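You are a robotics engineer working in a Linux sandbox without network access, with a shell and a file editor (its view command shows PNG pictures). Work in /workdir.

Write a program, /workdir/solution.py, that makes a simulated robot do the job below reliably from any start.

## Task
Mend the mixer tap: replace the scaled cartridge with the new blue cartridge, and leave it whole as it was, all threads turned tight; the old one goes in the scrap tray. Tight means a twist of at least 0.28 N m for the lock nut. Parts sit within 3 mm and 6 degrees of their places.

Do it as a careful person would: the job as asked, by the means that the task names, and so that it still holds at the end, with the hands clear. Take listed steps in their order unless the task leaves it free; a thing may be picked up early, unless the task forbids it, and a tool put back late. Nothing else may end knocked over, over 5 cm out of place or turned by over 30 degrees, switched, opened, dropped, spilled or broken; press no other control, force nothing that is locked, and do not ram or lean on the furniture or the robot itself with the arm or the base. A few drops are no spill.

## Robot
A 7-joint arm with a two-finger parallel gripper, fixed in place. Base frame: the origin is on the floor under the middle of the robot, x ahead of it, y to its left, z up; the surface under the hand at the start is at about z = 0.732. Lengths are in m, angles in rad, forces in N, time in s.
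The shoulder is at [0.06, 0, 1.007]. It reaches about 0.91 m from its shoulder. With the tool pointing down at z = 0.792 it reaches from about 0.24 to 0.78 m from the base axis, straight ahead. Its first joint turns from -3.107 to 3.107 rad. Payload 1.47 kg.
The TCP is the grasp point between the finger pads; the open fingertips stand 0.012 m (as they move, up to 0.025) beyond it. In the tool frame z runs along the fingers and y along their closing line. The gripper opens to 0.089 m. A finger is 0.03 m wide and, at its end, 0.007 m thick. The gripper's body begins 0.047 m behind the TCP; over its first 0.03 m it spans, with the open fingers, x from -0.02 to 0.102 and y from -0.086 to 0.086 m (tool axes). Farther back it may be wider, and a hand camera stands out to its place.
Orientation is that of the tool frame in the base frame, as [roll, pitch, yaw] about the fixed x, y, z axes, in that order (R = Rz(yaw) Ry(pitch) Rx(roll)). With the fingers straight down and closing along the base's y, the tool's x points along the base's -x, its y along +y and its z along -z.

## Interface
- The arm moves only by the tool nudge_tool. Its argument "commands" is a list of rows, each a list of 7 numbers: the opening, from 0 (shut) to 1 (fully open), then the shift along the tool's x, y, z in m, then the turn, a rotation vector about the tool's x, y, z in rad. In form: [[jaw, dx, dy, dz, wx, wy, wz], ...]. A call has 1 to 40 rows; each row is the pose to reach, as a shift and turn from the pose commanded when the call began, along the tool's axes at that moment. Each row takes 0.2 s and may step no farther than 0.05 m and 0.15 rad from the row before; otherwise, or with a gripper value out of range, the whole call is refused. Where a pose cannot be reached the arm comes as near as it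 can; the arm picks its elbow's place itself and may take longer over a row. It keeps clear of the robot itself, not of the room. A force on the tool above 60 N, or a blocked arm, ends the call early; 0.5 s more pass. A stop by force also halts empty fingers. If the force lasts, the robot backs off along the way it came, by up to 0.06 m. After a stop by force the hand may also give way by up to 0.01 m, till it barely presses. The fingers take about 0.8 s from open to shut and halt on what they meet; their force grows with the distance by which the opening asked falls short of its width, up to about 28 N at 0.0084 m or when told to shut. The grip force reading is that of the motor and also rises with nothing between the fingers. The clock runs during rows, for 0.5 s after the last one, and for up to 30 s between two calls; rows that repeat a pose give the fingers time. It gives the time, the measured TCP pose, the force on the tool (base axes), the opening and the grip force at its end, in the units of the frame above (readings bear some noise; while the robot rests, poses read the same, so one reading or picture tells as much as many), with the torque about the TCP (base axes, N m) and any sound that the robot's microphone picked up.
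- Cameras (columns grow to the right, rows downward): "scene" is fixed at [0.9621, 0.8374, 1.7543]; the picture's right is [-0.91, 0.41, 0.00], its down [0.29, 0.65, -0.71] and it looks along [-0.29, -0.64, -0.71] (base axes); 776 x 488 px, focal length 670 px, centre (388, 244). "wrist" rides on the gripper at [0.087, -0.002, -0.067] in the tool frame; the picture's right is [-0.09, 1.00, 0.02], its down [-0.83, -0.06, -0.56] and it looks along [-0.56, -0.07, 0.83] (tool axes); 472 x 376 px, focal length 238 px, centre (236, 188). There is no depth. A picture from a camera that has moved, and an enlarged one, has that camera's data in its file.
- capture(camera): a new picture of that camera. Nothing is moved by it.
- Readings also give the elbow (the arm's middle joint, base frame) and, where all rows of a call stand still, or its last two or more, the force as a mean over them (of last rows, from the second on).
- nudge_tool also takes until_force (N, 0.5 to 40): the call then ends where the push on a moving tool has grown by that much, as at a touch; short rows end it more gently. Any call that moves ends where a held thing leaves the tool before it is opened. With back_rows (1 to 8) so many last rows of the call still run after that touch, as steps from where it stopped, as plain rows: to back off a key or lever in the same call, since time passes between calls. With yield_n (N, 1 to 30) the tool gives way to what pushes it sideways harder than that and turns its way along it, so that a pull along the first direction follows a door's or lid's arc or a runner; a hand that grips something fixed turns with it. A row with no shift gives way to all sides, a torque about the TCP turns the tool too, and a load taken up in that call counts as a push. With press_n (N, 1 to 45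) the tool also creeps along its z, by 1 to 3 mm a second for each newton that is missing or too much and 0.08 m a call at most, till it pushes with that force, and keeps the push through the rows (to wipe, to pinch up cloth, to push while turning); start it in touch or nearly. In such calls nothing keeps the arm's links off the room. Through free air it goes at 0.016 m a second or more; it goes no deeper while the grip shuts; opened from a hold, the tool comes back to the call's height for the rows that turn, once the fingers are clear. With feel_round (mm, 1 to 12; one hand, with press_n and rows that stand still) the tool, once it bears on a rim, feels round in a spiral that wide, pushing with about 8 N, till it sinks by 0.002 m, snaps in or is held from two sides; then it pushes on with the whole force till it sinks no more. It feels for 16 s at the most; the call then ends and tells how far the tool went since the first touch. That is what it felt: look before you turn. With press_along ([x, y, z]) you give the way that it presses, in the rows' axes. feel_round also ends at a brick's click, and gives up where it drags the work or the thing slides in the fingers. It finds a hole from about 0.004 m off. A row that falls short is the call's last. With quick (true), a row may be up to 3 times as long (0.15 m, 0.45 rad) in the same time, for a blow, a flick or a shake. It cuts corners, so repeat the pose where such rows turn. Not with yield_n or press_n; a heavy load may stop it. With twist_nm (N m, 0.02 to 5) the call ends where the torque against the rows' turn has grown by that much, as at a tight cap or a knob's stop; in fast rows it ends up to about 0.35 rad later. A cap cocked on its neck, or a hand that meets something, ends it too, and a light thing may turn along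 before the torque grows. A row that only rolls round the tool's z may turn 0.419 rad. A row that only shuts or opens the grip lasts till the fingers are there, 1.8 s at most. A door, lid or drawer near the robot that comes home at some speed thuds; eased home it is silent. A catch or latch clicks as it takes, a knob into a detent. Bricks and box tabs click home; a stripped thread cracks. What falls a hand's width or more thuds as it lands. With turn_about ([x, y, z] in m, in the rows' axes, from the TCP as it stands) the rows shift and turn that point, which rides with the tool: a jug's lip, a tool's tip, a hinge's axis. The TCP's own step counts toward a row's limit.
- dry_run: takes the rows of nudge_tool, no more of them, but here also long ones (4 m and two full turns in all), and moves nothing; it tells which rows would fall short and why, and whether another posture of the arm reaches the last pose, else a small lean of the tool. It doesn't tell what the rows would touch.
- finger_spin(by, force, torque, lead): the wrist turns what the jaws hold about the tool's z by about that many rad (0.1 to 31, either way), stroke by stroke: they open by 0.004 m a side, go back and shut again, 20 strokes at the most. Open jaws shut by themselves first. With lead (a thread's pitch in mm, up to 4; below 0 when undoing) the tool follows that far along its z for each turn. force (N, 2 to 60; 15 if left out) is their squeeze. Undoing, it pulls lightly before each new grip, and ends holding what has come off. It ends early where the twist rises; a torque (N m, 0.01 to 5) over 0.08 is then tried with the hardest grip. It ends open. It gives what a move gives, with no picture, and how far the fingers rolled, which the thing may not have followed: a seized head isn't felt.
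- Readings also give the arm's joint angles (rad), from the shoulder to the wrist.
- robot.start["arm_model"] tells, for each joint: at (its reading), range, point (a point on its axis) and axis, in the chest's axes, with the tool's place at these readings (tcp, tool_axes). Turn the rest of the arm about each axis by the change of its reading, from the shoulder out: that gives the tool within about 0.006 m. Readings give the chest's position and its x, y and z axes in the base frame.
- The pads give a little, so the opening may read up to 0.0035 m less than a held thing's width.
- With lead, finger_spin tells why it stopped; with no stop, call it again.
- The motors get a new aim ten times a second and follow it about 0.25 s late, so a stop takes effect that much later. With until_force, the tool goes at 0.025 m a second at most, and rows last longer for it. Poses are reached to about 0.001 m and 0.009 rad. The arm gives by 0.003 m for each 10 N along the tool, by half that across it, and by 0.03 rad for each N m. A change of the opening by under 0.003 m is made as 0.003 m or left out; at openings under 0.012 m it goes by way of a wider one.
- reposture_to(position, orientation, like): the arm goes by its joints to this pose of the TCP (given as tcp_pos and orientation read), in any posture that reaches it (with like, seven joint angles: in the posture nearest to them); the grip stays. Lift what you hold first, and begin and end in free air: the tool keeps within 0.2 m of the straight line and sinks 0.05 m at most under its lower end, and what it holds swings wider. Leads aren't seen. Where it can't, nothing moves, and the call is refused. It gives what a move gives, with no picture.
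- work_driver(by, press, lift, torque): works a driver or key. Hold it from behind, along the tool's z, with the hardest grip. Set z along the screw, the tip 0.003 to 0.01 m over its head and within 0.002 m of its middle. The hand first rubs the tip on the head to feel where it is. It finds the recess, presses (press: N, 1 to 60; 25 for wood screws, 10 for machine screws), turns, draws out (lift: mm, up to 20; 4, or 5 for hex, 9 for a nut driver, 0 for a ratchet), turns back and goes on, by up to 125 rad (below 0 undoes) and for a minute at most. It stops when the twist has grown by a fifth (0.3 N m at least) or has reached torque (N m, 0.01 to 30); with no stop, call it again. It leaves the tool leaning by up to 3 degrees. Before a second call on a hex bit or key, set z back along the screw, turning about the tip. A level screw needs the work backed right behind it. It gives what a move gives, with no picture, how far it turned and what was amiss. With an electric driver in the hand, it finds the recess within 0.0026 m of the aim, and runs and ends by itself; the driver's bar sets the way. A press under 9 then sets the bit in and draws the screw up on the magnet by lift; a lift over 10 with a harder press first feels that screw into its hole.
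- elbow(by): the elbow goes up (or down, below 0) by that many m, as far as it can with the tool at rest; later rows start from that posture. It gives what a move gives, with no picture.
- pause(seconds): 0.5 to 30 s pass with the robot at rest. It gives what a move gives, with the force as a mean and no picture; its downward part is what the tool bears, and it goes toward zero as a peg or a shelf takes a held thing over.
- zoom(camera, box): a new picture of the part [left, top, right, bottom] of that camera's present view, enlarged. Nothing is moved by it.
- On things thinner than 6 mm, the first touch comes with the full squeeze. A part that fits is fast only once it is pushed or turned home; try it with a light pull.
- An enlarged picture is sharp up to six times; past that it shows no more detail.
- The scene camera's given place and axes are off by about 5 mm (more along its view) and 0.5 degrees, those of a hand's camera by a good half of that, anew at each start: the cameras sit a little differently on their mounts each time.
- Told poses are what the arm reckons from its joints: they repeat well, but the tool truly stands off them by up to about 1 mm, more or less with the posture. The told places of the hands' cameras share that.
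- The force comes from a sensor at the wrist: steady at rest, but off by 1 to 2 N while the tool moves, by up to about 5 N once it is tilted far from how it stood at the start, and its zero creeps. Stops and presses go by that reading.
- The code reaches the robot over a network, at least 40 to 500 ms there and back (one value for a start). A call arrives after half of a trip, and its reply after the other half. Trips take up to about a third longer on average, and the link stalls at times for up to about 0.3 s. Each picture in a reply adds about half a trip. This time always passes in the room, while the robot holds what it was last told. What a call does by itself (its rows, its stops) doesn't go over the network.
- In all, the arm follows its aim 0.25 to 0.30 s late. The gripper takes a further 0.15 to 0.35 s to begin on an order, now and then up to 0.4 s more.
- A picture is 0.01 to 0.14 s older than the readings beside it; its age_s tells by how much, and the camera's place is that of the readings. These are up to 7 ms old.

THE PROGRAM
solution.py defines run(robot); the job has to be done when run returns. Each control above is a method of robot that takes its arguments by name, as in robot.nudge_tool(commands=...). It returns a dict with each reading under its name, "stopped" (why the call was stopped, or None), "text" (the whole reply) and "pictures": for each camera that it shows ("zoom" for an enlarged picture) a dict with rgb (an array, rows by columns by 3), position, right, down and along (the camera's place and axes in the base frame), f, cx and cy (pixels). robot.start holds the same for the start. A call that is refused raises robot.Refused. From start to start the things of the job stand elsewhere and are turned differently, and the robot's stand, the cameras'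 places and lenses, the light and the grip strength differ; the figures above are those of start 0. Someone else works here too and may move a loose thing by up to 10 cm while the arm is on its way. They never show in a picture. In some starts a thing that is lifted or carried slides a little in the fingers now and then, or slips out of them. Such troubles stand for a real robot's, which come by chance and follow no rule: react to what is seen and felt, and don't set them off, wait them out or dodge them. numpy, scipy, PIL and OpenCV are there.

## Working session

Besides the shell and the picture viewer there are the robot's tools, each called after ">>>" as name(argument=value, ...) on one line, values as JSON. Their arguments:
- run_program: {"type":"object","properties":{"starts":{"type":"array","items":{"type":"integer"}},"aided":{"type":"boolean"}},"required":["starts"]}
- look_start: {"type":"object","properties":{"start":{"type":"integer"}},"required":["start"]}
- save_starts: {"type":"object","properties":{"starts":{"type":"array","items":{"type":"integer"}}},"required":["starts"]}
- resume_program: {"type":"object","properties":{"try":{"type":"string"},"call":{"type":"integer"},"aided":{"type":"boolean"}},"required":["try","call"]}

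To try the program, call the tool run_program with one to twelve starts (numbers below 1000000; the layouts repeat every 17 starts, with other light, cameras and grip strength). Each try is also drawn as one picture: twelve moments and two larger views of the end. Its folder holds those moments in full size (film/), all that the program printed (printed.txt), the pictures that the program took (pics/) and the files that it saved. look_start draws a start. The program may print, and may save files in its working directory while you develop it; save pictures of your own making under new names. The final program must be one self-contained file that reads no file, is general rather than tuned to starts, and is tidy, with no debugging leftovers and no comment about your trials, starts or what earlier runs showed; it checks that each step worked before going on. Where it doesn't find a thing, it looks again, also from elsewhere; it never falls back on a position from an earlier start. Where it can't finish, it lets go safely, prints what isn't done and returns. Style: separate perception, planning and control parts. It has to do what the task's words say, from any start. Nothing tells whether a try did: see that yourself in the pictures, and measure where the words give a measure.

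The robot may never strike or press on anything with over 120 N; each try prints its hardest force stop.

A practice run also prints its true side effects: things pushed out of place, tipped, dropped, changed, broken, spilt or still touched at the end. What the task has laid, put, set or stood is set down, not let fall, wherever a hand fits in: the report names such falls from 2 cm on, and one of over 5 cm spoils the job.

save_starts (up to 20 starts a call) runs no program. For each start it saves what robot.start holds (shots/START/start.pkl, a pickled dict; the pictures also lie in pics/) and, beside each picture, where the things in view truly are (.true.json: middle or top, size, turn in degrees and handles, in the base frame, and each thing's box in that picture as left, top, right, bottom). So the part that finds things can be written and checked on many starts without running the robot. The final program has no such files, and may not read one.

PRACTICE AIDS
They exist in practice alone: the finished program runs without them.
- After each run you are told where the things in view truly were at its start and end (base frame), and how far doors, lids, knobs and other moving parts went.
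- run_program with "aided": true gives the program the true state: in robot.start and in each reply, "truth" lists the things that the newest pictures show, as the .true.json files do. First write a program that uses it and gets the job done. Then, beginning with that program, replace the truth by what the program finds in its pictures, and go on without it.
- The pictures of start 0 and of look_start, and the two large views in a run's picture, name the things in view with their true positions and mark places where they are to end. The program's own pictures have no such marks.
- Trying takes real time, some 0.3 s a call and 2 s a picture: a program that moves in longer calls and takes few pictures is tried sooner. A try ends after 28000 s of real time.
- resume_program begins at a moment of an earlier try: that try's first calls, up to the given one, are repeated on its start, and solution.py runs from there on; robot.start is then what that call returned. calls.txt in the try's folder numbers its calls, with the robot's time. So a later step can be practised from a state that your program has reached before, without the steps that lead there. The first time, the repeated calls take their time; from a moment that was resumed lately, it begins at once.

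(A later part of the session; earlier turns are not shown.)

```bash
cd /workdir && ls && wc -l src/*.py && cat build.sh && cat src/e_job.py
```

```text
__pycache__
build.sh
dev.py
e.py
ed1.py
ev.py
final_058.py
lg.py
lib.py
mk.sh
mkres.py
mont.py
o1.txt
o2.txt
pics
rep.py
runs
shots
sl.sh
sn.py
sn2.py
solution.py
sp.py
sp2.py
src
src_bak_054
src_old
src_v2
st.py
start0
t1.py
t10.py
t11.py
t12.py
t13.py
t14.py
t15.py
t16.py
t17.py
t18.py
t19.py
t2.py
t20.py
t21.py
t22.py
t23.py
t24.py
t25.py
t25b.py
t26.py
t27.py
t28.py
t29.py
t3.py
t30.py
t31.py
t32.py
t33.py
t34.py
t35.py
t36.py
t37.py
t4.py
t5.py
t6.py
t7.py
t8.py
t9.py
u1.py
u2.py
u3.py
u4.py
u5.py
x1.py
xlib.py
    88 src/a_base.py
   140 src/a_parts.py
   140 src/b_dots.py
   171 src/b_find.py
   165 src/b_fit.py
   119 src/b_map.py
   282 src/c_plan.py
   267 src/d_arm.py
    58 src/d_hand.py
   492 src/e_job.py
   179 src/e_scout.py
    69 src/x_aided.py
    51 src/x_collect.py
    73 src/x_dev.py
    40 src/x_drop.py
     6 src/x_p.py
    12 src/x_t.py
     4 src/z_run.py
  2356 total
#!/bin/bash
cd /workdir/src; cat $(cat order.txt) "$@" > ../solution.py; python3 -m pyflakes ../solution.py 2>/dev/null | head; python3 -m py_compile ../solution.py


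# ----------------------------------------------------------------------------
# Control: handling the parts
# ----------------------------------------------------------------------------

STROKE = math.radians(300)      # of the wrist, on the lock nut
LIGHT_PULL = 6.5                # N; well under what lifts the tap
TIGHT_TWIST, LEAST_TWIST = 0.48, 0.36
LIGHT_PUSH, FIRM_PUSH, HARD_PUSH = 21, 46, 54
BESIDE_STEM = 0.0245            # from the tap's axis to shut fingers that press on the dome
ATTEMPTS = 10


class Fitter:
    """Takes parts off the tap or the table, and puts them where they belong."""

    def __init__(self, scout):
        self.scout, self.arm, self.hand, self.bench = scout, scout.arm, scout.hand, scout.bench
        self.planner = Planner(self.bench)
        self.tried_grips = []

    def transfer(self, part, deliver):
        """Take a part from wherever it is and deliver it, starting over after a mishap."""
        for attempts_left in reversed(range(ATTEMPTS)):
            try:
                if self.hand.held is None:
                    self.take(part)
                return deliver()
            except Mishap as mishap:
                if not attempts_left:
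                    raise
                print(f"Trying again: {mishap}.")
                self.back_out()

    def back_out(self):
        """Get the hand into free air, leaving behind a part that is caught in the tap."""
        arm, hand = self.arm, self.hand
        try:
            if hand.held is not None and not arm.empty:
                pose = hand.held_pose
                if self.bench.on_tap(pose) and self.height_over(hand.held.entry) < -0.008:
                    arm.relax()
                    hand.release()
            arm.move(arm.position + 0.01 * UP, step=0.006)
            arm.rise(hand.clear_height(), step=0.012)
        except Mishap:
            pass
        if hand.held is not None and arm.empty:
            hand.release()

    def height_over(self, level):
        """How far the held part's foot is over a height that counts from the board."""
        return self.hand.held_pose.position[2] - self.bench.tap.position[2] - level

    def tap_yaw(self):
        return facing(self.bench.tap.position, self.bench.tap.yaw)

    # Taking a part

    def take(self, part):
        arm, hand, bench = self.arm, self.hand, self.bench
        if part.seated:
            self.reach_into_tap(part)
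        else:
            self.reach_for(part)
        on_tap = bench.on_tap(part.pose)
        hand.grip(part)
        self.tried_grips = []
        if on_tap:
            arm.relax()
            if part is bench.nut:
                self.unscrew_nut()
            self.draw_off()
        else:
            arm.slide(0.008, LIGHT_PULL)
        if arm.force[2] < -5:
            arm.relax()
            hand.release()
            raise Mishap(f"the {part.name} did not come free")
        arm.rise(hand.clear_height(), step=0.02)
        self.scout.check_hold()

    def reach_into_tap(self, part):
        """Put the open fingers round a part that sits in its place."""
        self.scout.track_tap()
        yaw = azimuth(part.pose.position) - STROKE / 2 if part is self.bench.nut else self.tap_yaw()
        goal = self.planner.grip_point(part, part.pose, tool_axes(yaw))
        self.hand.travel(goal, yaw)
        self.arm.set_opening(part.open_width)
        self.arm.close_in(goal)

    def reach_for(self, part):
        """Put the open fingers round a loose part, making sure of it on the way down."""
        arm, just_found = self.arm, part.astray
        if part.astray:
            self.scout.find(part)
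        grip = self.planner.approach(part, part.pose, self.tried_grips)
        if grip is None or len(self.tried_grips) > 1:
            self.drag_clear(part)
            raise Mishap(f"the {part.name} lay where the fingers could not take it")
        yaw, lean, axes = grip

        def goal():
            if not self.scout.check_place(part) and not just_found:
                raise Mishap(f"the {part.name} is not where it was")
            return self.planner.grip_point(part, part.pose, axes)

        self.hand.travel(self.planner.grip_point(part, part.pose, axes), yaw, lean)
        arm.set_opening(part.open_width)
        if not arm.descend(at_height(goal(), part.top + 0.036), axes):
            arm.tare()
            arm.feel(goal() - arm.position, force=4, step=0.004)
        self.tried_grips.append(axes)
        if np.linalg.norm(goal() - arm.position) > 0.0045:
            raise Mishap(f"the fingers did not get round the {part.name}")

    def drag_clear(self, part):
        """Draw a part that can't be gripped to a better place, under the shut fingertips."""
        arm, way = self.arm, self.planner.drag_way(part)
        tcp, yaw, lean = self.planner.drag_pose(part, way)
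        part.astray, self.tried_grips = True, []
        self.hand.travel(tcp, yaw, lean)
        arm.set_opening(0)
        arm.tare()
        if arm.descend(tcp + 0.025 * UP, arm.aim_axes) or arm.feel(-0.045 * UP):
            arm.slide(-0.002, 4)
            arm.feel(way, force=20, step=0.004)

    def draw_off(self):
        """Pull the held part off the tap; wiggle it where a plain pull would lift the tap."""
        arm, hand, part = self.arm, self.hand, self.hand.held
        if part in (self.bench.lever, self.bench.dome):
            arm.slide(0.003, 30)
        stuck, side = 0, 1
        self.scout.check_hold()
        while stuck < 7:
            height = self.height_over(part.entry)
            if height > 0 or arm.slide(-height, LIGHT_PULL, step=0.0025):
                arm.relax()
                return
            if hand.in_hand.position[2] > part.grip_height + 0.034:
                self.regrip_lower()
            elif stuck % 3 < 2 or part is self.bench.lever:
                arm.waggle(arm.aim - 0.05 * UP, 0.025 * arm.aim_axes[:, 0], (1, 1, -1, -1) * 9)
            else:
                side = -side
                arm.waggle(arm.aim, 0.12 * side * UP, (1, 1, 0, -1, -1, 0) * 2)
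            self.scout.check_hold()
            stuck = stuck + 1 if self.height_over(part.entry) < height + 0.0008 else 0
        raise Mishap(f"the {part.name} did not come off")

    def regrip_lower(self):
        arm, part = self.arm, self.hand.held
        arm.relax()
        self.hand.release()
        arm.close_in(self.planner.grip_point(part, part.pose, arm.aim_axes))
        self.hand.grip(part)
        arm.relax()

    def unscrew_nut(self):
        arm, axis, loose = self.arm, self.bench.tap.position, False
        for _ in range(10):
            if arm.slide(0.004, 3.5):
                return
            arm.relax()
            if arm.yaw > azimuth(axis):
                self.regrip_nut(azimuth(axis) - STROKE / 2)
            if not loose:
                self.loosen_nut()
            loose = not arm.screw(axis, azimuth(axis) + STROKE / 2 - arm.yaw, PITCH, 0.25, twist_nm=0.25)
            arm.relax()
        raise Mishap("the lock nut did not come off")

    def loosen_nut(self):
        """Break the nut loose, bearing down so that the tap does not turn along on the board."""
        arm, axis = self.arm, self.bench.tap.position
        for force in (7, 16, 24):
            arm.slide(-0.0015, force)
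            arm.screw(axis, 0.35, PITCH, 0.05)
            if abs(arm.torque[2]) < 0.2:
                return arm.relax()
            arm.screw(axis, -0.25, PITCH, 0.05)
        raise Mishap("the lock nut did not come loose")

    def regrip_nut(self, yaw):
        """Let go of the nut in its thread, turn the wrist back and grip it again."""
        arm, bench = self.arm, self.bench
        goal = self.planner.grip_point(bench.nut, bench.seat(bench.nut), tool_axes(yaw)) + 0.0015 * UP
        self.hand.release()
        arm.move(goal + 0.006 * UP, tool_axes(arm.yaw))
        arm.screw(goal, yaw - arm.yaw, 0.0, 0.39)
        arm.close_in(goal, tool_axes(yaw))
        foot = np.clip(bench.nut.pose.position[2], bench.seat(bench.nut).position[2], bench.level(RIM)[2])
        bench.nut.pose = Pose.upright(at_height(goal, foot))
        self.hand.grip(bench.nut)
        arm.relax()

    def square_tap(self):
        """Where the work has turned the bare tap on the board, turn it back by its body."""
        arm, bench = self.arm, self.bench
        self.scout.track_tap()
        back = wrap(bench.first_yaw - bench.tap.yaw)
        if abs(back) < 0.2:
            return
        self.hand.travel(bench.tap.position, self.tap_yaw() - back / 2)
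        arm.set_opening(bench.dome.open_width)
        arm.close_in(bench.level(RIM - 0.018) + finger_length(bench.dome.grip_width) * UP)
        arm.set_opening(0)
        arm.screw(bench.tap.position, back, 0.0, 0.03)
        arm.set_opening(bench.dome.open_width)
        bench.place_tap(Pose.upright(bench.tap.position, bench.first_yaw))
        self.scout.track_tap()

    # Setting a part down

    def bring(self, foot, yaw):
        """Bring the held part down to hang level at foot, allowing for slides on the way."""
        arm, hand = self.arm, self.hand
        tool = holding_pose(hand.held, hand.in_hand, foot, yaw())
        hand.travel(tool.position, yaw(), math.asin(tool.axes[2, 0]))
        seen = self.scout.check_hold()
        for _ in range(4):
            tool, before = holding_pose(hand.held, hand.in_hand, foot, yaw()), hand.in_hand
            arm.move(within_reach(at_height(tool.position, arm.aim[2]), tool.axes), tool.axes)
            arm.close_in(tool.position)
            seen = self.scout.check_hold() or seen
            if (np.linalg.norm(hand.in_hand.position - before.position) < 0.001
                    and np.linalg.norm(hand.in_hand.axes[:, 2] - before.axes[:, 2]) < 0.02):
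                break
        arm.tare()
        return seen

    def set_down(self, spot, yaw):
        arm, part = self.arm, self.hand.held
        self.bring(spot + 0.026 * UP, lambda: yaw)
        if not arm.feel(-0.044 * UP) or self.bench.lowest(part, self.hand.held_pose) > spot[2] + 0.013:
            raise Mishap(f"the {part.name} found no level ground")
        self.let_go()

    def lay_over(self):
        """Turn an upturned lever the right way up, with its handle's end on the ground."""
        arm, hand = self.arm, self.hand
        pose, tools = laying_path(hand.held, hand.in_hand)
        spot, yaw = self.planner.regrip_spot(hand.held, pose, tools[::3])
        first, *rest = (Pose.upright(spot, yaw) * tool for tool in tools)
        hand.travel(first.position, yaw, math.asin(first.axes[2, 0]))
        arm.descend(first.position + 0.02 * UP, first.axes)
        arm.feel(-0.035 * UP, force=2.5)
        arm.follow([(tool.position, tool.axes) for tool in rest], step=0.004, until_force=18)
        self.let_go()

    def let_go(self):
        """Leave the held part on the ground, and see where it stays."""
        part = self.hand.held
        self.hand.release()
        self.arm.rise(part.top + 0.044, step=0.015)
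        if not self.scout.check_place(part):
            self.scout.find(part)

    def park(self):
        part, in_hand = self.hand.held, self.hand.in_hand
        if part.handle and quarter_turns(in_hand) % 2:
            self.lay_over()
        else:
            self.set_down(*self.planner.parking_spot(part, in_hand))

    def scrap(self):
        self.hold_well(0.2)
        self.scout.check_tray(self.planner.tray_yaw())
        self.set_down(self.bench.tray, self.planner.tray_yaw())
        if not self.scrapped():
            raise Mishap("the old cartridge is not in the tray")

    def scrapped(self):
        """Look whether the old cartridge is in the tray."""
        old = self.bench.old
        self.scout.find_tray()
        if not self.scout.check_place(old):
            self.scout.find(old)
        return apart(old.middle(old.pose), self.bench.tray) < 0.028

    # Putting a part into the tap

    def hold_well(self, most_askew):
        """Where the part sits askew or far out in the fingers, set it down and take it anew."""
        part = self.hand.held
        for _ in range(5):
            gripped = self.hand.in_hand.apply(part.grip_height * UP)
            if (math.pi - self.hand.in_hand.tilt < most_askew and abs(gripped[0]) < 0.009
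                    and gripped[2] < finger_length(part.grip_width) + 0.007):
                return
            self.park()
            self.take(part)
        raise Mishap(f"the {part.name} could not be taken the right way up")

    def enter(self, yaw, deep_enough, most_askew):
        """Lower the held part into the tap till it bears; where it catches, try round about."""
        arm, bench, part = self.arm, self.bench, self.hand.held
        self.hold_well(most_askew)
        self.scout.track_tap(None if part is bench.nut else yaw(), arm.lean)
        if not self.bring(bench.tap.position + part.entry * UP, yaw):
            self.park()
            raise Mishap(f"the {part.name} could not be made out in the hand")
        if math.pi - self.hand.in_hand.tilt > most_askew + 0.02:
            raise Mishap(f"the {part.name} sits askew in the hand")
        start = arm.aim
        for k in range(7):
            if k:
                arm.move(at_height(arm.aim, start[2]), step=0.006)
                arm.move(start + 0.0013 * heading(k * math.tau / 6))
            for _ in range(3):
                arm.feel((deep_enough - part.seat - 0.005 - self.height_over(part.seat)) * UP)
                if self.height_over(deep_enough) < 0:
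                    return
                if not arm.slide(-0.002, 6, step=0.002):
                    break
        arm.move(at_height(arm.aim, start[2]), step=0.006)
        raise Mishap(f"the {part.name} did not go into its place")

    def feel_top(self, part, above, aside=0.0, opening=0.0):
        """How much higher than in its place a part's top is felt, so far aside of its axis."""
        arm = self.arm
        top = self.bench.seat(part).apply(part.height * UP) + aside * heading(arm.yaw)
        if apart(top, arm.aim) > 0.005:
            arm.rise(self.hand.clear_height())
        arm.move(at_height(top, arm.aim[2]))
        return arm.touch(top + above * UP, opening, above + 0.006) - top[2]

    def press_home(self, part, force, aside=0.0):
        """Press on a part's top with the shut fingers; gives how high it then stands."""
        arm = self.arm
        above = part.pose.position[2] - self.bench.seat(part).position[2] + 0.008
        high = self.feel_top(part, above, aside)
        start = arm.aim
        arm.move(start - TOUCH_RETREAT * UP)
        arm.press(high + 0.004, force)
        arm.follow([(at_height(start, arm.position[2] + 0.008), arm.aim_axes)], step=0.012)
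        return self.feel_top(part, max(high, 0) + 0.004, aside)

    def leave_in_tap(self):
        """Let go of the part, and come upright over the tap."""
        self.arm.relax()
        self.scout.check_hold()
        self.hand.release()
        self.hand.travel(self.bench.tap.position, self.arm.yaw)

    def settle(self, part):
        part.seated, part.pose = True, self.bench.seat(part)

    def insert_cartridge(self):
        arm, bench, part = self.arm, self.bench, self.bench.new
        rim = RIM * bench.scale

        def yaw():
            return azimuth(bench.tap.position) if self.hand.in_hand.axes[0, 2] > 0.1 else self.tap_yaw()

        chosen = yaw()
        self.enter(lambda: chosen, rim - 0.002, 0.75)
        tips = arm.position[2] - finger_length(arm.opening) - 0.015 * abs(math.sin(arm.lean))
        arm.slide(bench.level(RIM)[2] + 0.004 - tips, FIRM_PUSH)
        self.leave_in_tap()
        for force, limit in ((LIGHT_PUSH, 0.0006), (HARD_PUSH, 0.001), (HARD_PUSH, 0.002)):
            if self.press_home(part, force) < limit:
                return self.settle(part)
        part.astray = not part.seated
        raise Mishap("the new cartridge did not go home")

    def screw_on_nut(self):
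        arm, bench, nut = self.arm, self.bench, self.bench.nut
        self.enter(lambda: azimuth(bench.tap.position) + STROKE / 2, RIM * bench.scale + 0.003, 0.07)
        axis = bench.tap.position
        arm.move(arm.aim - 0.002 * UP)
        for stroke in range(7):
            if stroke:
                self.regrip_nut(azimuth(axis) + STROKE / 2)
            home = arm.screw(axis, -STROKE, PITCH, 0.25 if stroke < 2 else 0.08, twist_nm=0.22)
            tight = home and self.tighten_nut()
            if tight:
                break
        self.hand.release()
        arm.move(bench.level(0.145) + 0.025 * UP, tool_axes(arm.yaw))
        if not tight or self.feel_top(nut, 0.009, opening=0.031 * bench.scale) > 0.002:
            raise Mishap("the lock nut did not tighten")
        self.settle(nut)
        with suppress(Mishap):
            self.square_tap()

    def tighten_nut(self):
        """Turn the nut on in small steps; says whether it bore the twist that makes it tight."""
        arm, axis, borne = self.arm, self.bench.tap.position, 0.0
        for attempt in range(3):
            if attempt or arm.yaw < azimuth(axis) - STROKE / 2 + 0.4:
                self.regrip_nut(azimuth(axis) + 0.17 * attempt)
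            arm.relax()
            arm.slide(-0.002, 9)    # so that the tap does not turn along on the board
            for _ in range(14):
                arm.screw(axis, -0.035, 0.0, 0.036)
                borne = max(borne, arm.torque[2])
                if borne > TIGHT_TWIST:
                    return True
        return borne > LEAST_TWIST

    def push_on(self):
        """Push the dome or the lever on, turned as it was, till it snaps home."""
        arm, bench, part = self.arm, self.bench, self.hand.held

        def yaw():
            outward = azimuth(bench.tap.position)
            wanted = wrap(bench.seat(part).yaw + self.hand.in_hand.yaw - outward)
            return outward + (np.clip(wanted, -2.5, 2.5) if part is bench.dome else wanted)

        snaps = arm.snaps
        self.enter(yaw, part.seat + 0.004, 0.14)
        if arm.snaps == snaps:
            arm.press(self.height_over(part.seat) + 0.002, LIGHT_PUSH)
        self.leave_in_tap()
        aside = BESIDE_STEM if part is bench.dome else 0.0
        high = self.feel_top(part, 0.006, aside) if arm.snaps > snaps else math.inf
        for side in (1, -1, 1):
            if arm.snaps == snaps:
                high = self.press_home(part, HARD_PUSH, side * aside)
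        if high > (0.0025 if arm.snaps > snaps else 0.0005):
            raise Mishap(f"the {part.name} did not snap home")
        self.settle(part)
        view = self.scout.track_tap()
        if part is bench.lever:
            pose = self.scout.finder.turned_by_dots(view, bench.seat(part))
            if pose is not None and abs(wrap(pose.yaw - bench.seat(part).yaw)) > 0.06:
                raise Mishap("the lever sits turned")


# ----------------------------------------------------------------------------
# The job
# ----------------------------------------------------------------------------


class Job:
    def __init__(self, robot):
        self.arm = Arm(robot)
        self.scout = Scout(self.arm, Eyes(robot, self.arm))
        self.fitter = None
        self.troubles = (Failure, Mishap, robot.Refused)

    def get_ready(self):
        try:
            self.scout.explore()
        except Mishap:
            self.scout.explore()
        self.fitter = Fitter(self.scout)

    def steps(self):
        bench, fitter = self.scout.bench, self.fitter
        return [("take off the lever", bench.lever, fitter.park),
                ("take off the dome", bench.dome, fitter.park),
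                ("unscrew the lock nut", bench.nut, fitter.park),
                ("put the old cartridge in the tray", bench.old, fitter.scrap),
                ("insert the new cartridge", bench.new, fitter.insert_cartridge),
                ("screw the lock nut tight", bench.nut, fitter.screw_on_nut),
                ("push on the dome", bench.dome, fitter.push_on),
                ("push on the lever", bench.lever, fitter.push_on)]

    def withdraw(self):
        """Set down whatever is still held, and lift the open hand clear."""
        with suppress(*self.troubles):
            if self.arm.gripping:
                self.fitter.back_out()
            if self.arm.gripping:
                self.fitter.park()
        with suppress(*self.troubles):
            if self.arm.gripping:
                self.arm.feel(-0.3 * UP, step=0.005)
        with suppress(*self.troubles):
            if self.arm.gripping:
                self.scout.hand.release()
            self.arm.rise(SURVEY_Z)

    def run(self):
        left = [("mend the tap",)]
        try:
            self.get_ready()
            left = self.steps()
            while left:
                self.fitter.transfer(*left[0][1:])
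                left.pop(0)
            left = self.steps()[3:4]
            if not self.fitter.scrapped():
                self.fitter.transfer(*left[0][1:])
            print("The tap is mended.")
        except self.troubles as trouble:
            print(f"Stopped: {trouble}. Not done: {'; '.join(step[0] for step in left)}.")
        self.withdraw()
```

```bash
cd /workdir && cat src/d_arm.py src/d_hand.py
```

```text
# ----------------------------------------------------------------------------
# Control: the arm, the gripper and the cameras
# ----------------------------------------------------------------------------

TOUCH_RETREAT = 0.012
STEADY_PUSH = 34    # N


class Arm:
    """Absolute moves on top of nudge_tool, whose rows count from the last aim."""

    def __init__(self, robot):
        self.robot = robot
        self.reply = robot.start
        self.jaw, self.gripping, self.snaps = 1.0, False, 0
        self.aim, self.aim_axes = self.position, self.axes
        self.doubt = np.ones(2)
        self.force_zero, self.torque_zero = np.zeros(3), np.zeros(3)

    @property
    def position(self):
        return np.array(self.reply["tcp_pos"], float)

    @property
    def axes(self):
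        return Rotation.from_euler("xyz", self.reply["orientation"]).as_matrix()

    @property
    def pose(self):
        return Pose(self.position, self.axes)

    @property
    def lean(self):
        return math.asin(np.clip(self.aim_axes[2, 0], -1, 1))

    @property
    def yaw(self):
        """The aimed yaw, counted on through full turns as the wrist joint is."""
        by_joint = azimuth(self.aim) - self.reply["joint angles"][6]
        y = self.aim_axes[:, 1]
        return by_joint + wrap(math.atan2(y[0], -y[1]) - by_joint)

    @property
    def opening(self):
        return float(self.reply["grip_width"])

    @property
    def empty(self):
        return self.opening < 0.005

    @property
    def force(self):
        return np.array(self.reply["contact_force"], float) - self.force_zero

    @property
    def torque(self):
        return np.array(self.reply["wrist_torque"], float) - self.torque_zero

    def tare(self):
        self.force_zero = np.array(self.reply["contact_force"], float)
        self.torque_zero = np.array(self.reply["wrist_torque"], float)

    def run(self, poses, **stops):
        """One call through these poses; says whether it was stopped early."""
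        rows = [[self.jaw, *(self.aim_axes.T @ (p - self.aim)),
                 *Rotation.from_matrix(self.aim_axes.T @ axes).as_rotvec()] for p, axes in poses]
        self.reply = self.robot.nudge_tool(commands=np.array(rows).tolist(), **stops)
        cut_short = bool(self.reply["stopped"]) or "out of reach" in self.reply["text"]
        self.snaps += "snap" in self.reply["text"]
        if self.gripping and "left the tool" in self.reply["text"]:
            self.reply = self.robot.pause(seconds=1.0)
        if "on the row's line" in self.reply["text"]:
            way = poses[-1][0] - self.aim
            self.aim = self.aim + way * ((self.position - self.aim) @ way) / (way @ way + 1e-12)
            self.doubt[0] += 0.3
        elif cut_short:
            self.aim, self.aim_axes, self.doubt = self.position, self.axes, np.ones(2) * 4
        else:
            self.doubt += [20 * np.linalg.norm(poses[-1][0] - self.aim) ** 2 + 0.02, 0.02]
            self.aim, self.aim_axes = poses[-1]
            if np.linalg.norm(self.force) < 2.0 and np.linalg.norm(self.torque) < 0.2:
                self.blend_in_reading()
        if self.gripping and self.empty:
            raise Mishap("a part slipped out of the fingers")
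        return cut_short

    def blend_in_reading(self):
        """Unloaded, the reading scatters round the aim: use it to correct the aim."""
        gain = self.doubt / (self.doubt + 1)
        self.aim = self.aim + gain[0] * (self.position - self.aim)
        self.aim_axes = turn(gain[1] * turn_between(self.aim_axes, self.axes)) @ self.aim_axes
        self.doubt *= 1 - gain

    def follow(self, waypoints, step=0.035, turn_step=0.13, **stops):
        """Go through (position, axes) waypoints; says whether it was stopped early."""
        poses, here, axes = [], self.aim, self.aim_axes
        for goal, goal_axes in waypoints:
            swing = turn_between(axes, goal_axes)
            count = max(1, math.ceil(max(np.linalg.norm(goal - here) / step,
                                         np.linalg.norm(swing) / turn_step)))
            poses += [(here + (goal - here) * k / count, turn(swing * k / count) @ axes)
                      for k in range(1, count + 1)]
            here, axes = goal, goal_axes
        while poses:
            count = 1
            while (count < min(len(poses), 40)
                   and np.linalg.norm(turn_between(self.aim_axes, poses[count][1])) < 2.9):
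                count += 1
            if self.run(poses[:count], **stops):
                return True
            poses = poses[count:]
        return False

    def go(self, waypoints, **pace):
        """Go through waypoints in free air. Empty fingers that spring back are no hindrance."""
        stopped = self.follow(waypoints, **pace)
        if stopped and not self.gripping and "left the tool" in self.reply["text"]:
            stopped = self.follow(waypoints, **pace)
        if stopped and np.linalg.norm(waypoints[-1][0] - self.aim) > 0.004:
            raise Mishap("the arm was stopped on its way")

    def move(self, position, axes=None, **pace):
        self.go([(position, self.aim_axes if axes is None else axes)], **pace)

    def sweep(self, position, yaw, lean=0.0):
        """Move round the shoulder, turning the wrist the way that its joint allows."""
        start = np.array([radius(self.aim), azimuth(self.aim), self.aim[2], self.yaw, self.lean])
        end = np.array([radius(position), start[1] + wrap(azimuth(position) - start[1]),
                        position[2], yaw, lean])
        count = 1 + int(max(abs(end[1] - start[1]) / 0.15, *abs(end - start)[3:] / 0.3))
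        stages = np.linspace(start, end, count + 1)[1:]
        self.go([(within_reach(polar(*s[:3]), tool_axes(*s[3:])), tool_axes(*s[3:])) for s in stages])

    def rise(self, z, **pace):
        if self.aim[2] < z - 0.002:
            self.move(within_reach(at_height(self.aim, z), self.aim_axes), **pace)

    def straighten(self):
        """Take a strong lean out of the hand, or roll out of the upper arm, before a swing."""
        leaning = abs(self.lean) > EASY_LEAN + 0.05
        if leaning:
            self.sweep(self.aim, self.yaw, math.copysign(EASY_LEAN, self.lean))
        if leaning or abs(self.reply["joint angles"][2]) > 0.7:
            self.raise_elbow()

    def set_opening(self, opening):
        self.jaw = float(np.clip(opening / FULL_OPENING, 0, 1))
        self.run([(self.aim, self.aim_axes)] * 2)

    def close_in(self, position, axes=None):
        """Come down on a pose, taking out the error that shows shortly before it."""
        self.move(position + 0.006 * UP, axes, step=0.02)
        self.move(at_height(self.aim + position - self.position, position[2]))

    def feel(self, way, force=3.0, step=0.002):
        """Go this way at most; says whether something was met."""
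        return self.follow([(self.aim + way, self.aim_axes)], step=step, until_force=force)

    def descend(self, position, axes):
        """Come down on a pose from above, where the way may not be free; says whether it wasn't."""
        self.move(within_reach(at_height(position, self.aim[2]), axes), axes)
        return self.feel(position - self.aim, force=6, step=0.005)

    def touch(self, start, opening, depth):
        """The height at which the fingertips, coming down from start, meet something."""
        self.set_opening(opening)
        self.close_in(start + finger_length(opening) * UP)
        self.tare()
        if not self.feel(-depth * UP):
            raise Mishap("nothing was felt where a part should be")
        height = self.position[2] - finger_length(opening)
        self.move(self.aim + TOUCH_RETREAT * UP)
        return height

    def slide(self, distance, force_limit, step=0.004):
        """Pull up or push down, giving way to the sides; true once that far or snapped home."""
        way, start, load = math.copysign(1, distance), self.position[2], self.force[2]
        outward, snaps = heading(azimuth(self.aim)), self.snaps
        for _ in range(25 + int(abs(distance) / step)):
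            left = abs(distance) - way * (self.position[2] - start)
            if left < 0.0003 or self.snaps > snaps:
                return True
            if -way * self.force[2] > force_limit:
                break
            # A growing upright load bends the arm outwards or inwards.
            side = 0.0003 * self.force - 0.00015 * np.clip(self.force[2] - load, -5, 5) * outward
            load = self.force[2]
            spare = 0.0005 * (1.1 * force_limit + 0.5 + way * load)
            goal = self.aim + at_height(side, way * min(step, left + 0.002, spare))
            if self.follow([(goal, self.aim_axes)], step=0.002):
                break
        return self.snaps > snaps

    def press(self, distance, force):
        """Push down. The last of a hard push comes at once: an arm that lags far is stopped."""
        through = self.slide(-distance, min(force, STEADY_PUSH), step=0.003)
        if not through and STEADY_PUSH < self.force[2] < force:
            more = (self.position[2] - self.aim[2]) * (force / self.force[2] - 1)
            self.run([(self.aim - 0.85 * more * UP, self.aim_axes)])

    def relax(self):
        """Move the aim so that the hand neither pushes nor pulls on what it grips."""
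        if abs(self.force[2]) > 3:
            self.move(self.position, step=0.006)
        for _ in range(3):
            if np.linalg.norm(self.force) < 1.8:
                break
            self.move(self.aim + self.force * [0.0003, 0.0003, 0.0006], step=0.004)

    def screw(self, pivot, angle, pitch, turn_step, **stops):
        """Turn about an upright axis, rising with a right-hand thread."""
        stages = np.linspace(0, angle, 1 + math.ceil(abs(angle) / turn_step))[1:]
        return self.follow([(pivot + turn(a * UP) @ (self.aim - pivot) + a * pitch / math.tau * UP,
                             turn(a * UP) @ self.aim_axes) for a in stages], turn_step=0.4, **stops)

    def waggle(self, pivot, rotvec, sides):
        """Turn the tool to and fro about a pivot, and end as it began."""
        swings = [turn(side * rotvec) for side in (*sides, 0)]
        self.run([(pivot + swing @ (self.aim - pivot), swing @ self.aim_axes) for swing in swings])

    def raise_elbow(self):
        """Lift the elbow as far as it goes, unless a nearly straight wrist would spin over."""
        if self.reply["joint angles"][5] > 0.5:
            with suppress(self.robot.Refused):
                self.reply = self.robot.elbow(by=0.3)


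class Eyes:
    """Takes pictures, and knows how the hand camera sits on the tool."""

    def __init__(self, robot, arm):
        self.robot, self.arm = robot, arm
        self.wrist = View(robot.start["pictures"]["wrist"])
        self.scene = View(robot.start["pictures"]["scene"])
        self.mount_position = arm.axes.T @ (self.wrist.position - arm.position)
        self.mount_axes = arm.axes.T @ self.wrist.axes
        self.mount_error = np.zeros(6)

    def hand_view(self, picture):
        told = View(picture)
        axes = told.axes @ self.mount_axes.T
        tool = (told.position - axes @ self.mount_position, axes)
        return View(picture, tool).correct(self.mount_error)

    def look(self):
        return self.hand_view(self.robot.capture(camera="wrist")["pictures"]["wrist"])

    def look_at(self, point, reach):
        """An enlarged hand picture of all that lies within reach of a point."""
        self.wrist.position = self.arm.position + self.arm.axes @ self.mount_position
        self.wrist.axes = self.arm.axes @ self.mount_axes
        box = zoom_box(self.wrist, point, reach)
        return self.hand_view(self.robot.zoom(camera="wrist", box=box)["pictures"]["zoom"])

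    def overlook(self):
        return View(self.robot.capture(camera="scene")["pictures"]["scene"])


def zoom_box(view, point, reach):
    """A box of the picture's own proportions round a point, kept inside the picture."""
    size = np.array(view.rgb.shape[1::-1], float)
    share = np.clip(2 * view.f * reach / max(view.depth(point), 0.03) / size[1], 1 / 6, 1)
    corner = np.clip(view.project(point) - share * size / 2, 0, (1 - share) * size)
    return [int(round(v)) for v in (*corner, *(corner + share * size))]



class Hand:
    """The gripper with what it holds, and its ways over the bench."""

    def __init__(self, arm, bench):
        self.arm, self.bench = arm, bench
        self.held, self.in_hand = None, None

    @property
    def held_pose(self):
        return self.arm.pose * self.in_hand

    def clear_height(self, lean=0.0):
        """A height of the TCP at which the hand and its load pass over the tap and its parts."""
        tops = [part.top for part in self.bench.others(None)]
        hangs = [-self.held.hull(Pose(np.zeros(3), tool_axes(0, lean)) * self.in_hand)[:, 2].min()
                 for lean in (np.linspace(self.arm.lean, lean, 5) if self.held else ())]
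        return max(self.bench.level(RIM)[2], *tops) + max([0.026, *hangs]) + 0.022

    def travel(self, point, yaw, lean=0.0):
        """Up, round the shoulder on the outer of the two radii, and over a point."""
        arm, z, easy = self.arm, self.clear_height(lean), np.clip(lean, -EASY_LEAN, EASY_LEAN)
        arm.rise(z)
        arm.straighten()
        if radius(point) < radius(arm.aim) - 0.07:
            arm.sweep(polar(radius(arm.aim), azimuth(point), z), yaw, easy)
        elif radius(point) > radius(arm.aim) + 0.07:
            arm.sweep(polar(radius(point), azimuth(arm.aim), z), arm.yaw, arm.lean)
        arm.sweep(at_height(point, z), yaw, easy)
        if lean != easy:
            arm.sweep(at_height(point, z), yaw, lean)
            arm.raise_elbow()

    def grip(self, part):
        arm = self.arm
        arm.tare()
        arm.set_opening(0)
        if not part.grip_width - 0.006 < arm.opening < 2 * part.radius + 0.0018:
            arm.set_opening(part.open_width)
            part.astray = not part.seated
            raise Mishap(f"the {part.name} was not gripped")
        in_hand = arm.pose.inverse() * part.pose
        off_middle = in_hand.apply((part.grip_height + 0.008) * UP)[1]
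        self.held, self.in_hand = part, in_hand.shifted([0, -off_middle, 0])
        part.pose, part.seated, part.astray, arm.gripping = None, False, False, True

    def release(self):
        """Open the fingers and note where the part stays; a lost one has to be looked for."""
        arm, part, pose = self.arm, self.held, self.held_pose
        self.held, arm.gripping = None, False
        if arm.empty:
            part.pose = Pose(at_height(pose.position, self.bench.tap.position[2]), pose.axes)
            part.astray = True
        else:
            part.pose = pose
            part.seated = np.linalg.norm(pose.position - self.bench.seat(part).position) < 0.003
        arm.set_opening(part.open_width)
```

```bash
cd /workdir && cat src/e_scout.py src/b_find.py
```

```text
# ----------------------------------------------------------------------------
# Control: moving the camera to find things
# ----------------------------------------------------------------------------

SURVEY_Z = 1.07


def lookouts(point):
    """Places to look at, with the wrist's turn: a point from two sides, then all round it."""
    around = [point + 0.16 * ring * heading(azimuth(point) + k * math.tau / 6 / ring)
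              for ring in (1, 2) for k in range(6 * ring)]
    return [(point, 0.0), (point, 2.2)] + [(place, 0.0) for place in around if 0.35 < radius(place) < 0.9]


class Scout:
    """Looks for things and keeps the bench's record of them up to date."""

    def __init__(self, arm, eyes):
        self.arm, self.eyes = arm, eyes
        self.bench = self.hand = self.finder = None

    def look_down_on(self, point, offset, reach, ahead=0.04):
        """An enlarged picture from high over a point, with the TCP so far ahead of it."""
        place = point + ahead * heading(azimuth(point) + offset)
        self.arm.rise(SURVEY_Z)
        self.arm.straighten()
        self.arm.sweep(polar(np.clip(radius(place), 0.42, 0.62), azimuth(place), SURVEY_Z),
                       azimuth(place) + offset, 0.25)
        return self.eyes.look_at(point, reach)

    def find_board(self):
        board = find_board(self.eyes.scene) or find_board(self.eyes.overlook())
        for angle in (0.4, 0.9, -0.1, -0.6, 1.4):
            if board is not None:
                return board
            board = find_board(self.look_down_on(polar(0.6, angle, ROUGH_TABLE_Z), 0.0, 1.0))
        raise Failure("the work board was not found")

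    def survey(self, board):
        """Wide pictures of the board and the table on both sides of it."""
        views = []
        self.arm.rise(SURVEY_Z)
        for offset, twist, lean in ((-0.5, 0, 0.45), (-0.5, 1.4, 0.1), (0.5, -1.4, 0.1),
                                    (0.5, 0, 0.45), (0.0, 0, 0.45)):
            angle = azimuth(board.position) + offset
            reach = min(radius(board.position) - 0.06 - 0.1 * abs(offset), 0.62)
            self.arm.sweep(polar(reach, angle, SURVEY_Z), angle + twist, lean)
            views.append(self.eyes.look())
        self.arm.raise_elbow()
        return views

    def first_sighting(self, board):
        """A picture that shows the dots on the lever, their pixels, and the hub's rough height."""
        hub = board.position - 0.035 * heading(azimuth(board.position)) + HUB_TOP * UP
        for near, offset in lookouts(hub):
            view = self.look_down_on(near, offset, 0.1)
            dots = find_dots(view, near, 0.13)
            if dots is not None:
                return view, dots, hub[2]
        raise Failure("the tap's lever was not found")

    def measure_tap(self, board):
        """The tap's pose and scale, by the lever's dots seen from all sides and a touch."""
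        arm, eyes = self.arm, self.eyes
        view, dots, hub_z = self.first_sighting(board)
        red, blue = view.on_level(dots, hub_z)
        fit = np.r_[(red + blue) / 2, math.atan2(*(red - blue)[1::-1]) + math.pi / 2,
                    DOT_GAP, np.zeros(6)]
        sightings = [(view, dots)]
        places = ((-1.5, 0.085, 0), (-1.5, 0.035, 0), (0, 0.035, 0), (2.7, 0.035, 0),
                  (1.5, 0.07, 0.06), (1.5, 0.035, 0), (0.7, 0.05, 0.03), (-0.7, 0.05, 0.03),
                  (-2.3, 0.05, 0.03))
        for offset, above, back in places:
            yaw = azimuth(fit) + offset
            arm.sweep(fit[:3] + (above if len(sightings) > 1 else 0.085) * UP - back * heading(yaw), yaw)
            view = eyes.look_at(fit[:3], 0.035)
            dots = find_dots(view, fit[:3], 0.04)
            if dots is not None:
                sightings.append((view, dots))
                fit = calibrate(sightings, fit)
                eyes.mount_error = fit[5:]
            if len(sightings) == 7:
                break
        if len(sightings) < 4:
            raise Mishap("the dots on the lever did not show from enough sides")
        hub_z = arm.touch(fit[:3] + 0.008 * UP, 0.0, 0.02)
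        fit = calibrate(sightings, fit, hub_z)
        eyes.mount_error, scale = fit[5:], fit[4] / DOT_GAP
        return Pose.upright(at_height(fit, hub_z - HUB_TOP * scale), fit[3]), scale

    def explore(self):
        """Find and measure the tap, the tray and the new cartridge."""
        board = self.find_board()
        views = self.survey(board)
        tap, scale = self.measure_tap(board)
        board.position[2] = tap.position[2]
        views = [view.correct(self.eyes.mount_error) for view in views]
        self.bench = bench = Bench(tap, scale, TableMap(views, board))
        self.hand, self.finder = Hand(self.arm, bench), Finder(bench)
        self.track_tap()
        bench.lever.turned = wrap(tap.yaw - bench.tap.yaw)

        def roughly(mask, height, least_area):
            places = [place for view in views[::-1] + [self.eyes.scene] for place in
                      coloured_things(view, mask(view.rgb), tap.position[2] + height, least_area)
                      if 0.08 < apart(place, tap.position) < 0.5]
            return at_height((places + [board.position])[0], tap.position[2])

        bench.tray = roughly(red_mask, 0.015, TRAY_AREA)
        bench.new.pose = Pose.upright(roughly(blue_mask, 0.035, 0.0005))
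        self.find_tray()
        self.find(bench.new)

    def track_tap(self, yaw=None, lean=0.0):
        """Measure where the tap stands now, with the camera right over it."""
        bench, hand = self.bench, self.hand
        for attempt in range(3):
            way = facing(bench.tap.position, bench.tap.yaw - 0.7 * attempt) if yaw is None else yaw
            aside = 0.06 * (hand.held is bench.lever) + 0.015 * attempt
            hand.travel(bench.tap.position - 0.052 * heading(way) + aside * heading(way - math.pi / 2),
                        way, lean)
            view = self.eyes.look_at(bench.level(0.135), 0.048)
            pose = self.finder.tap(view, 0.012)
            if pose is not None:
                bench.place_tap(pose)
                return view
            pose = self.finder.tap(self.look_down_on(bench.level(RIM), attempt, 0.13), 0.12)
            bench.place_tap(pose or bench.tap)
        raise Mishap("the tap was not found again")

    def find_tray(self):
        """Search for the tray, and measure it from right above."""
        for near, offset in lookouts(self.bench.tray):
            for _ in range(4):
                place = self.finder.tray(self.look_down_on(near, offset, 0.25, ahead=-0.08))
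                if place is None:
                    break
                if apart(place, near) < 0.012:
                    self.bench.tray = place
                    return
                near = place
        raise Failure("the scrap tray was not found")

    def check_tray(self, yaw):
        """Make sure of the tray on the way to it, from where the hand's load doesn't hide it."""
        self.hand.travel(self.bench.tray - 0.04 * heading(yaw), yaw)
        place = self.finder.tray(self.eyes.look())
        if place is None or apart(place, self.bench.tray) > 0.008:
            self.find_tray()

    def find(self, part):
        """Search for a part that fell or was moved, and measure it from two sides."""
        self.arm.set_opening(FULL_OPENING)
        for near, offset in 2 * lookouts(part.pose.position):
            view = self.look_down_on(near + 0.03 * UP, offset, 0.14)
            for guess in self.finder.candidates(view, part, near, 0.125)[:4]:
                views = [self.look_down_on(part.middle(guess), side, 0.055) for side in (-1.2, 1.2)]
                pose = self.finder.any_way_up(views, part, guess)
                if pose is not None:
                    part.pose, part.astray = pose, False
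                    return
        raise Failure(f"the {part.name} was not found")

    def check_place(self, part):
        """Measure a lying part afresh; says whether it is still about where it was."""
        view = self.eyes.look_at(part.middle(part.pose), 0.03 + part.height / 2.5)
        pose = self.finder.resting(view, part)
        part.pose, part.astray = pose or part.pose, pose is None
        return pose is not None

    def check_hold(self):
        """Measure how the held part sits in the fingers; says whether it could be seen."""
        hand, part = self.hand, self.hand.held
        view = self.eyes.look_at(part.middle(hand.held_pose), 0.03 + part.height / 3)
        in_hand = self.finder.in_hand(view, part, hand.in_hand)
        hand.in_hand = in_hand or hand.in_hand
        return in_hand is not None


def attitudes(part):
    """Ways in which a part may have come to rest: upright, tipped, on its side, upside down."""
    tilts = [(0.0, 1), (0.5, 6), (math.pi / 2, 16)] + [(math.pi - 1.0, 16)] * bool(part.handle)
    if part.profile is CARTRIDGE_PROFILE:
        tilts += [(1.1, 12), (2.25, 12)]
    else:
        tilts += [(math.pi - 0.5, 6), (math.pi, 1)]
    return [turn(tilt * heading(math.tau * k / count)) for tilt, count in tilts for k in range(count)]


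def colour_share(edges, mask, points):
    """The share of the points that have a colour, in the picture that shows most of it."""
    return max(mask(sample(seen.view.rgb, seen.view.project(points))).mean() for seen in edges)


class Finder:
    """Finds the tap and its parts in hand pictures, by their outlines and colours."""

    def __init__(self, bench):
        self.bench = bench
        self.shapes = {part: Shape([(part.profile, 0.0)], bench.scale) for part in bench.parts}

    def turned_by_dots(self, view, pose):
        """The lever's pose turned as its dots tell, or None if they don't show."""
        hub = pose.apply(self.bench.lever.height * UP)
        dots = find_dots(view, hub, 0.005, self.bench.scale)
        if dots is None:
            return None
        rays = view.on_level(dots, hub[2]) - view.position
        red, blue = rays * ((hub - view.position) @ pose.axes[:, 2] / (rays @ pose.axes[:, 2:]))
        across = (red - blue) @ pose.axes
        return pose * Pose.upright(np.zeros(3), math.atan2(across[1], across[0]) + math.pi / 2)

    def turned_by_handle(self, edges, pose):
        """An upturned lever's pose turned as its handle's edges tell, or None."""
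        axes = pose.axes @ turn(np.radians(np.arange(360))[:, None] * UP)
        scores = agreement(edges, Strip(*HANDLE_EDGES, self.bench.scale), pose, pose.position[None], axes, 8e-4)
        return Pose(pose.position, axes[scores.argmax()]) if scores.max() > 0.35 else None

    def fit(self, edges, part, guess, freedoms, lenience=0.0):
        """A part's pose round a guess, and how well it agrees with the pictures.

        A pose that is sunk in the ground or the tap, or lacks the lever's dots, keeps only
        the lenience as a share of its score.
        """
        bench = self.bench
        if part is bench.nut:
            freedoms = freedoms + turns(0.2 * guess.axes[:, 2])
        pose, score = fit_pose(edges, self.shapes[part], guess, freedoms, part.middle(guess))
        askew_on_tap = apart(part.middle(pose), bench.tap.position) < 0.022 and pose.tilt > 0.3
        if bench.lowest(part, pose) < bench.level(RIM - 0.008 if askew_on_tap else -2 * BOARD_THICKNESS)[2]:
            score *= lenience
        if part is bench.lever and pose.tilt < UPTURNED and score:
            turned = (self.turned_by_dots(seen.view, pose) for seen in edges)
            return next(((found, score) for found in turned if found), (pose, lenience * score))
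        if part.profile is CARTRIDGE_PROFILE:
            body = pose.apply(np.linspace(0.05, 0.55, 12)[:, None] * part.height * UP)
            spots = body[:, None] + 0.011 * np.vstack([np.eye(3), -np.eye(3)])
            if (colour_share(edges, blue_mask, spots) > 0.2) != (part is bench.new):
                return pose, 0.0
        return pose, score

    def in_hand(self, view, part, guess):
        """The pose in the tool's frame of a part between the fingers, or None."""
        edges, tool = [Edges(view)], Pose(*view.tool)
        x, y, z = tool.axes.T
        best = (None, 0.0)
        for slid, tipped in ((0, 0), (0.006, 0), (0.003, 0.25), (0.003, -0.25), (0.014, 0)):
            start = tool * guess
            start = Pose(*(a[0] for a in moved_poses(start, part.middle(start),
                                                     np.r_[slid * z, tipped * y][None])))
            freedoms = shifts(0.0025 * x, 0.001 * y, 0.0025 * z) + turns(0.07 * y, 0.015 * x)
            best = max(best, self.fit(edges, part, start, freedoms), key=lambda found: found[1])
            if best[1] > 0.52:
                break
        return tool.inverse() * best[0] if best[1] > 0.3 else None

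    def resting(self, view, part):
        """The pose of a part that should lie about where it was, or None."""
        guess, freedoms = part.pose, shifts(*0.002 * LEVEL)
        if math.sin(guess.tilt) > 0.7:
            freedoms += shifts(0.007 * np.cross(UP, guess.axes[:, 2])) + turns(0.05 * UP)
        if view.depth(guess.position) < 0.2:
            freedoms += shifts(0.001 * unit(view.position - guess.position)) + turns(*0.015 * LEVEL)
        pose, score = self.fit([Edges(view)], part, guess, freedoms)
        if score < 0.45:
            edges = Edges(view, all_round=True)
            guess = likely_places(edges, self.shapes[part], guess, 0.03, 1)[0][0]
            nearby, nearby_score = self.fit([edges], part, guess, freedoms)
            if nearby_score > 0.45:
                return nearby
        return pose if score > 0.26 else None

    def candidates(self, view, part, centre, reach):
        """Rough poses at which a part may lie within reach of a point, the likeliest first."""
        bench, edges, shape = self.bench, Edges(view, all_round=True), self.shapes[part]
        ground = at_height(centre, bench.tap.position[2] - BOARD_THICKNESS / 2)
        guesses = [Pose.upright(at_height(centre, bench.level(top)[2]))
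                   for top in (-BOARD_THICKNESS / 2, PLATE_TOP, SPOUT_TOP, RIM + 0.01)]
        for axes in attitudes(part)[1:]:
            rise = abs(axes[2, 2]) * part.height / 2 + math.hypot(*axes[:2, 2]) * part.radius
            guesses.append(Pose(ground + rise * UP - axes[:, 2] * part.height / 2, axes))
        rough = [found for guess in guesses for found in likely_places(edges, shape, guess, reach, 3)]
        rough[3:] = sorted(rough[3:], key=lambda found: -found[1] - 0.08 * (found[0].tilt < 0.1))
        rough = self.distinct(view, part, rough, 3)[:16]
        if apart(centre, bench.tap.position) < reach:
            rough += [(Pose.upright(bench.tap.position + foot * UP), 0.0)
                      for foot in (part.seat + 0.004, part.entry - 0.007)]
        fits = [self.fit([edges], part, pose, shifts(*0.0015 * LEVEL) + turns(*0.12 * np.eye(3))
                         + shifts(0.005 * unit(view.position - pose.position)), 0.8) for pose, _ in rough]
        fits = sorted((found for found in fits if found[1] > 0.25), key=lambda found: -found[1])
        return [pose for pose, _ in self.distinct(view, part, fits, 1)]

    @staticmethod
    def distinct(view, part, finds, most):
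        """Thin out (pose, score) finds to so many for each place in the picture."""
        kept, rays = [], np.zeros((0, 3))
        for pose, score in finds:
            ray = unit(part.middle(pose) - view.position)
            if (np.linalg.norm(rays - ray, axis=1) < 0.05).sum() < most:
                kept.append((pose, score))
                rays = np.vstack([rays, ray])
        return kept

    def any_way_up(self, views, part, guess):
        """A part's pose from pictures taken from two sides, or None if it isn't there."""
        edges = [Edges(view, all_round=True) for view in views]

        def fit(start, doubt):
            freedoms = shifts(*doubt * LEVEL, 2.4 * doubt * UP) + turns(*0.12 * start.axes.T[:2])
            return self.fit(edges, part, start, freedoms)

        pose, score = fit(guess, 0.003)
        middle = part.middle(pose if score > 0.25 else guess)
        ways_up = attitudes(part) if score < 0.5 else [pose.axes, pose.axes * [1, -1, -1]]
        fits = [(pose, score)] + [fit(Pose(middle - axes[:, 2] * part.height / 2, axes), 0.002) for axes in ways_up]
        partly_hidden = apart(middle, self.bench.tap.position) < 0.12
        for pose, score in sorted(fits, key=lambda found: -found[1])[:3]:
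            if part.handle and pose.tilt > UPTURNED:
                pose = self.turned_by_handle(edges, pose)
            elif part is self.bench.nut:
                ring = pose.apply(circle(0.8 * part.radius, 0.7 * part.height, 24)[0])
                score *= colour_share(edges, brass_mask, ring) > 0.35
            if pose and score > (0.3 if partly_hidden else 0.36):
                return pose
        return None

    def tray(self, view):
        """The middle of the tray's floor, or None."""
        places = coloured_things(view, red_mask(view.rgb), self.bench.tray[2] + 0.014, TRAY_AREA)
        return at_height(places[0], self.bench.ground.support(places[0]) + TRAY_FLOOR) if places else None

    def tap(self, view, reach):
        """The tap's pose within reach of where it was, or None."""
        bench, edges = self.bench, Edges(view)
        stack = [(BODY_PROFILE, 0.0)] + [(part.profile, part.seat) for part in bench.stack()]
        shape = Shape(stack, bench.scale)
        freedoms = shifts(*0.0012 * LEVEL) + turns(0.2 * UP) * (bench.stack()[:1] == [bench.nut])
        guesses = [bench.tap] + [pose for pose, _ in likely_places(edges, shape, bench.tap, reach, 2)]
        axis, score = max((fit_pose([edges], shape, guess, freedoms) for guess in guesses),
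                          key=lambda found: found[1])
        if score < 0.3:
            return None
        pose = Pose(axis.position, bench.tap.axes)
        freedoms = shifts(0.001 * pose.axes[:, 1]) + turns(0.04 * UP)
        plate, score = max((fit_pose([edges], Strip(*PLATE_EDGES, bench.scale),
                                     Pose.upright(pose.position, pose.yaw + angle), freedoms)
                            for angle in (0, -0.1, 0.1, -0.2, 0.2)), key=lambda found: found[1])
        return Pose(pose.position, plate.axes) if score > 0.41 else pose
```

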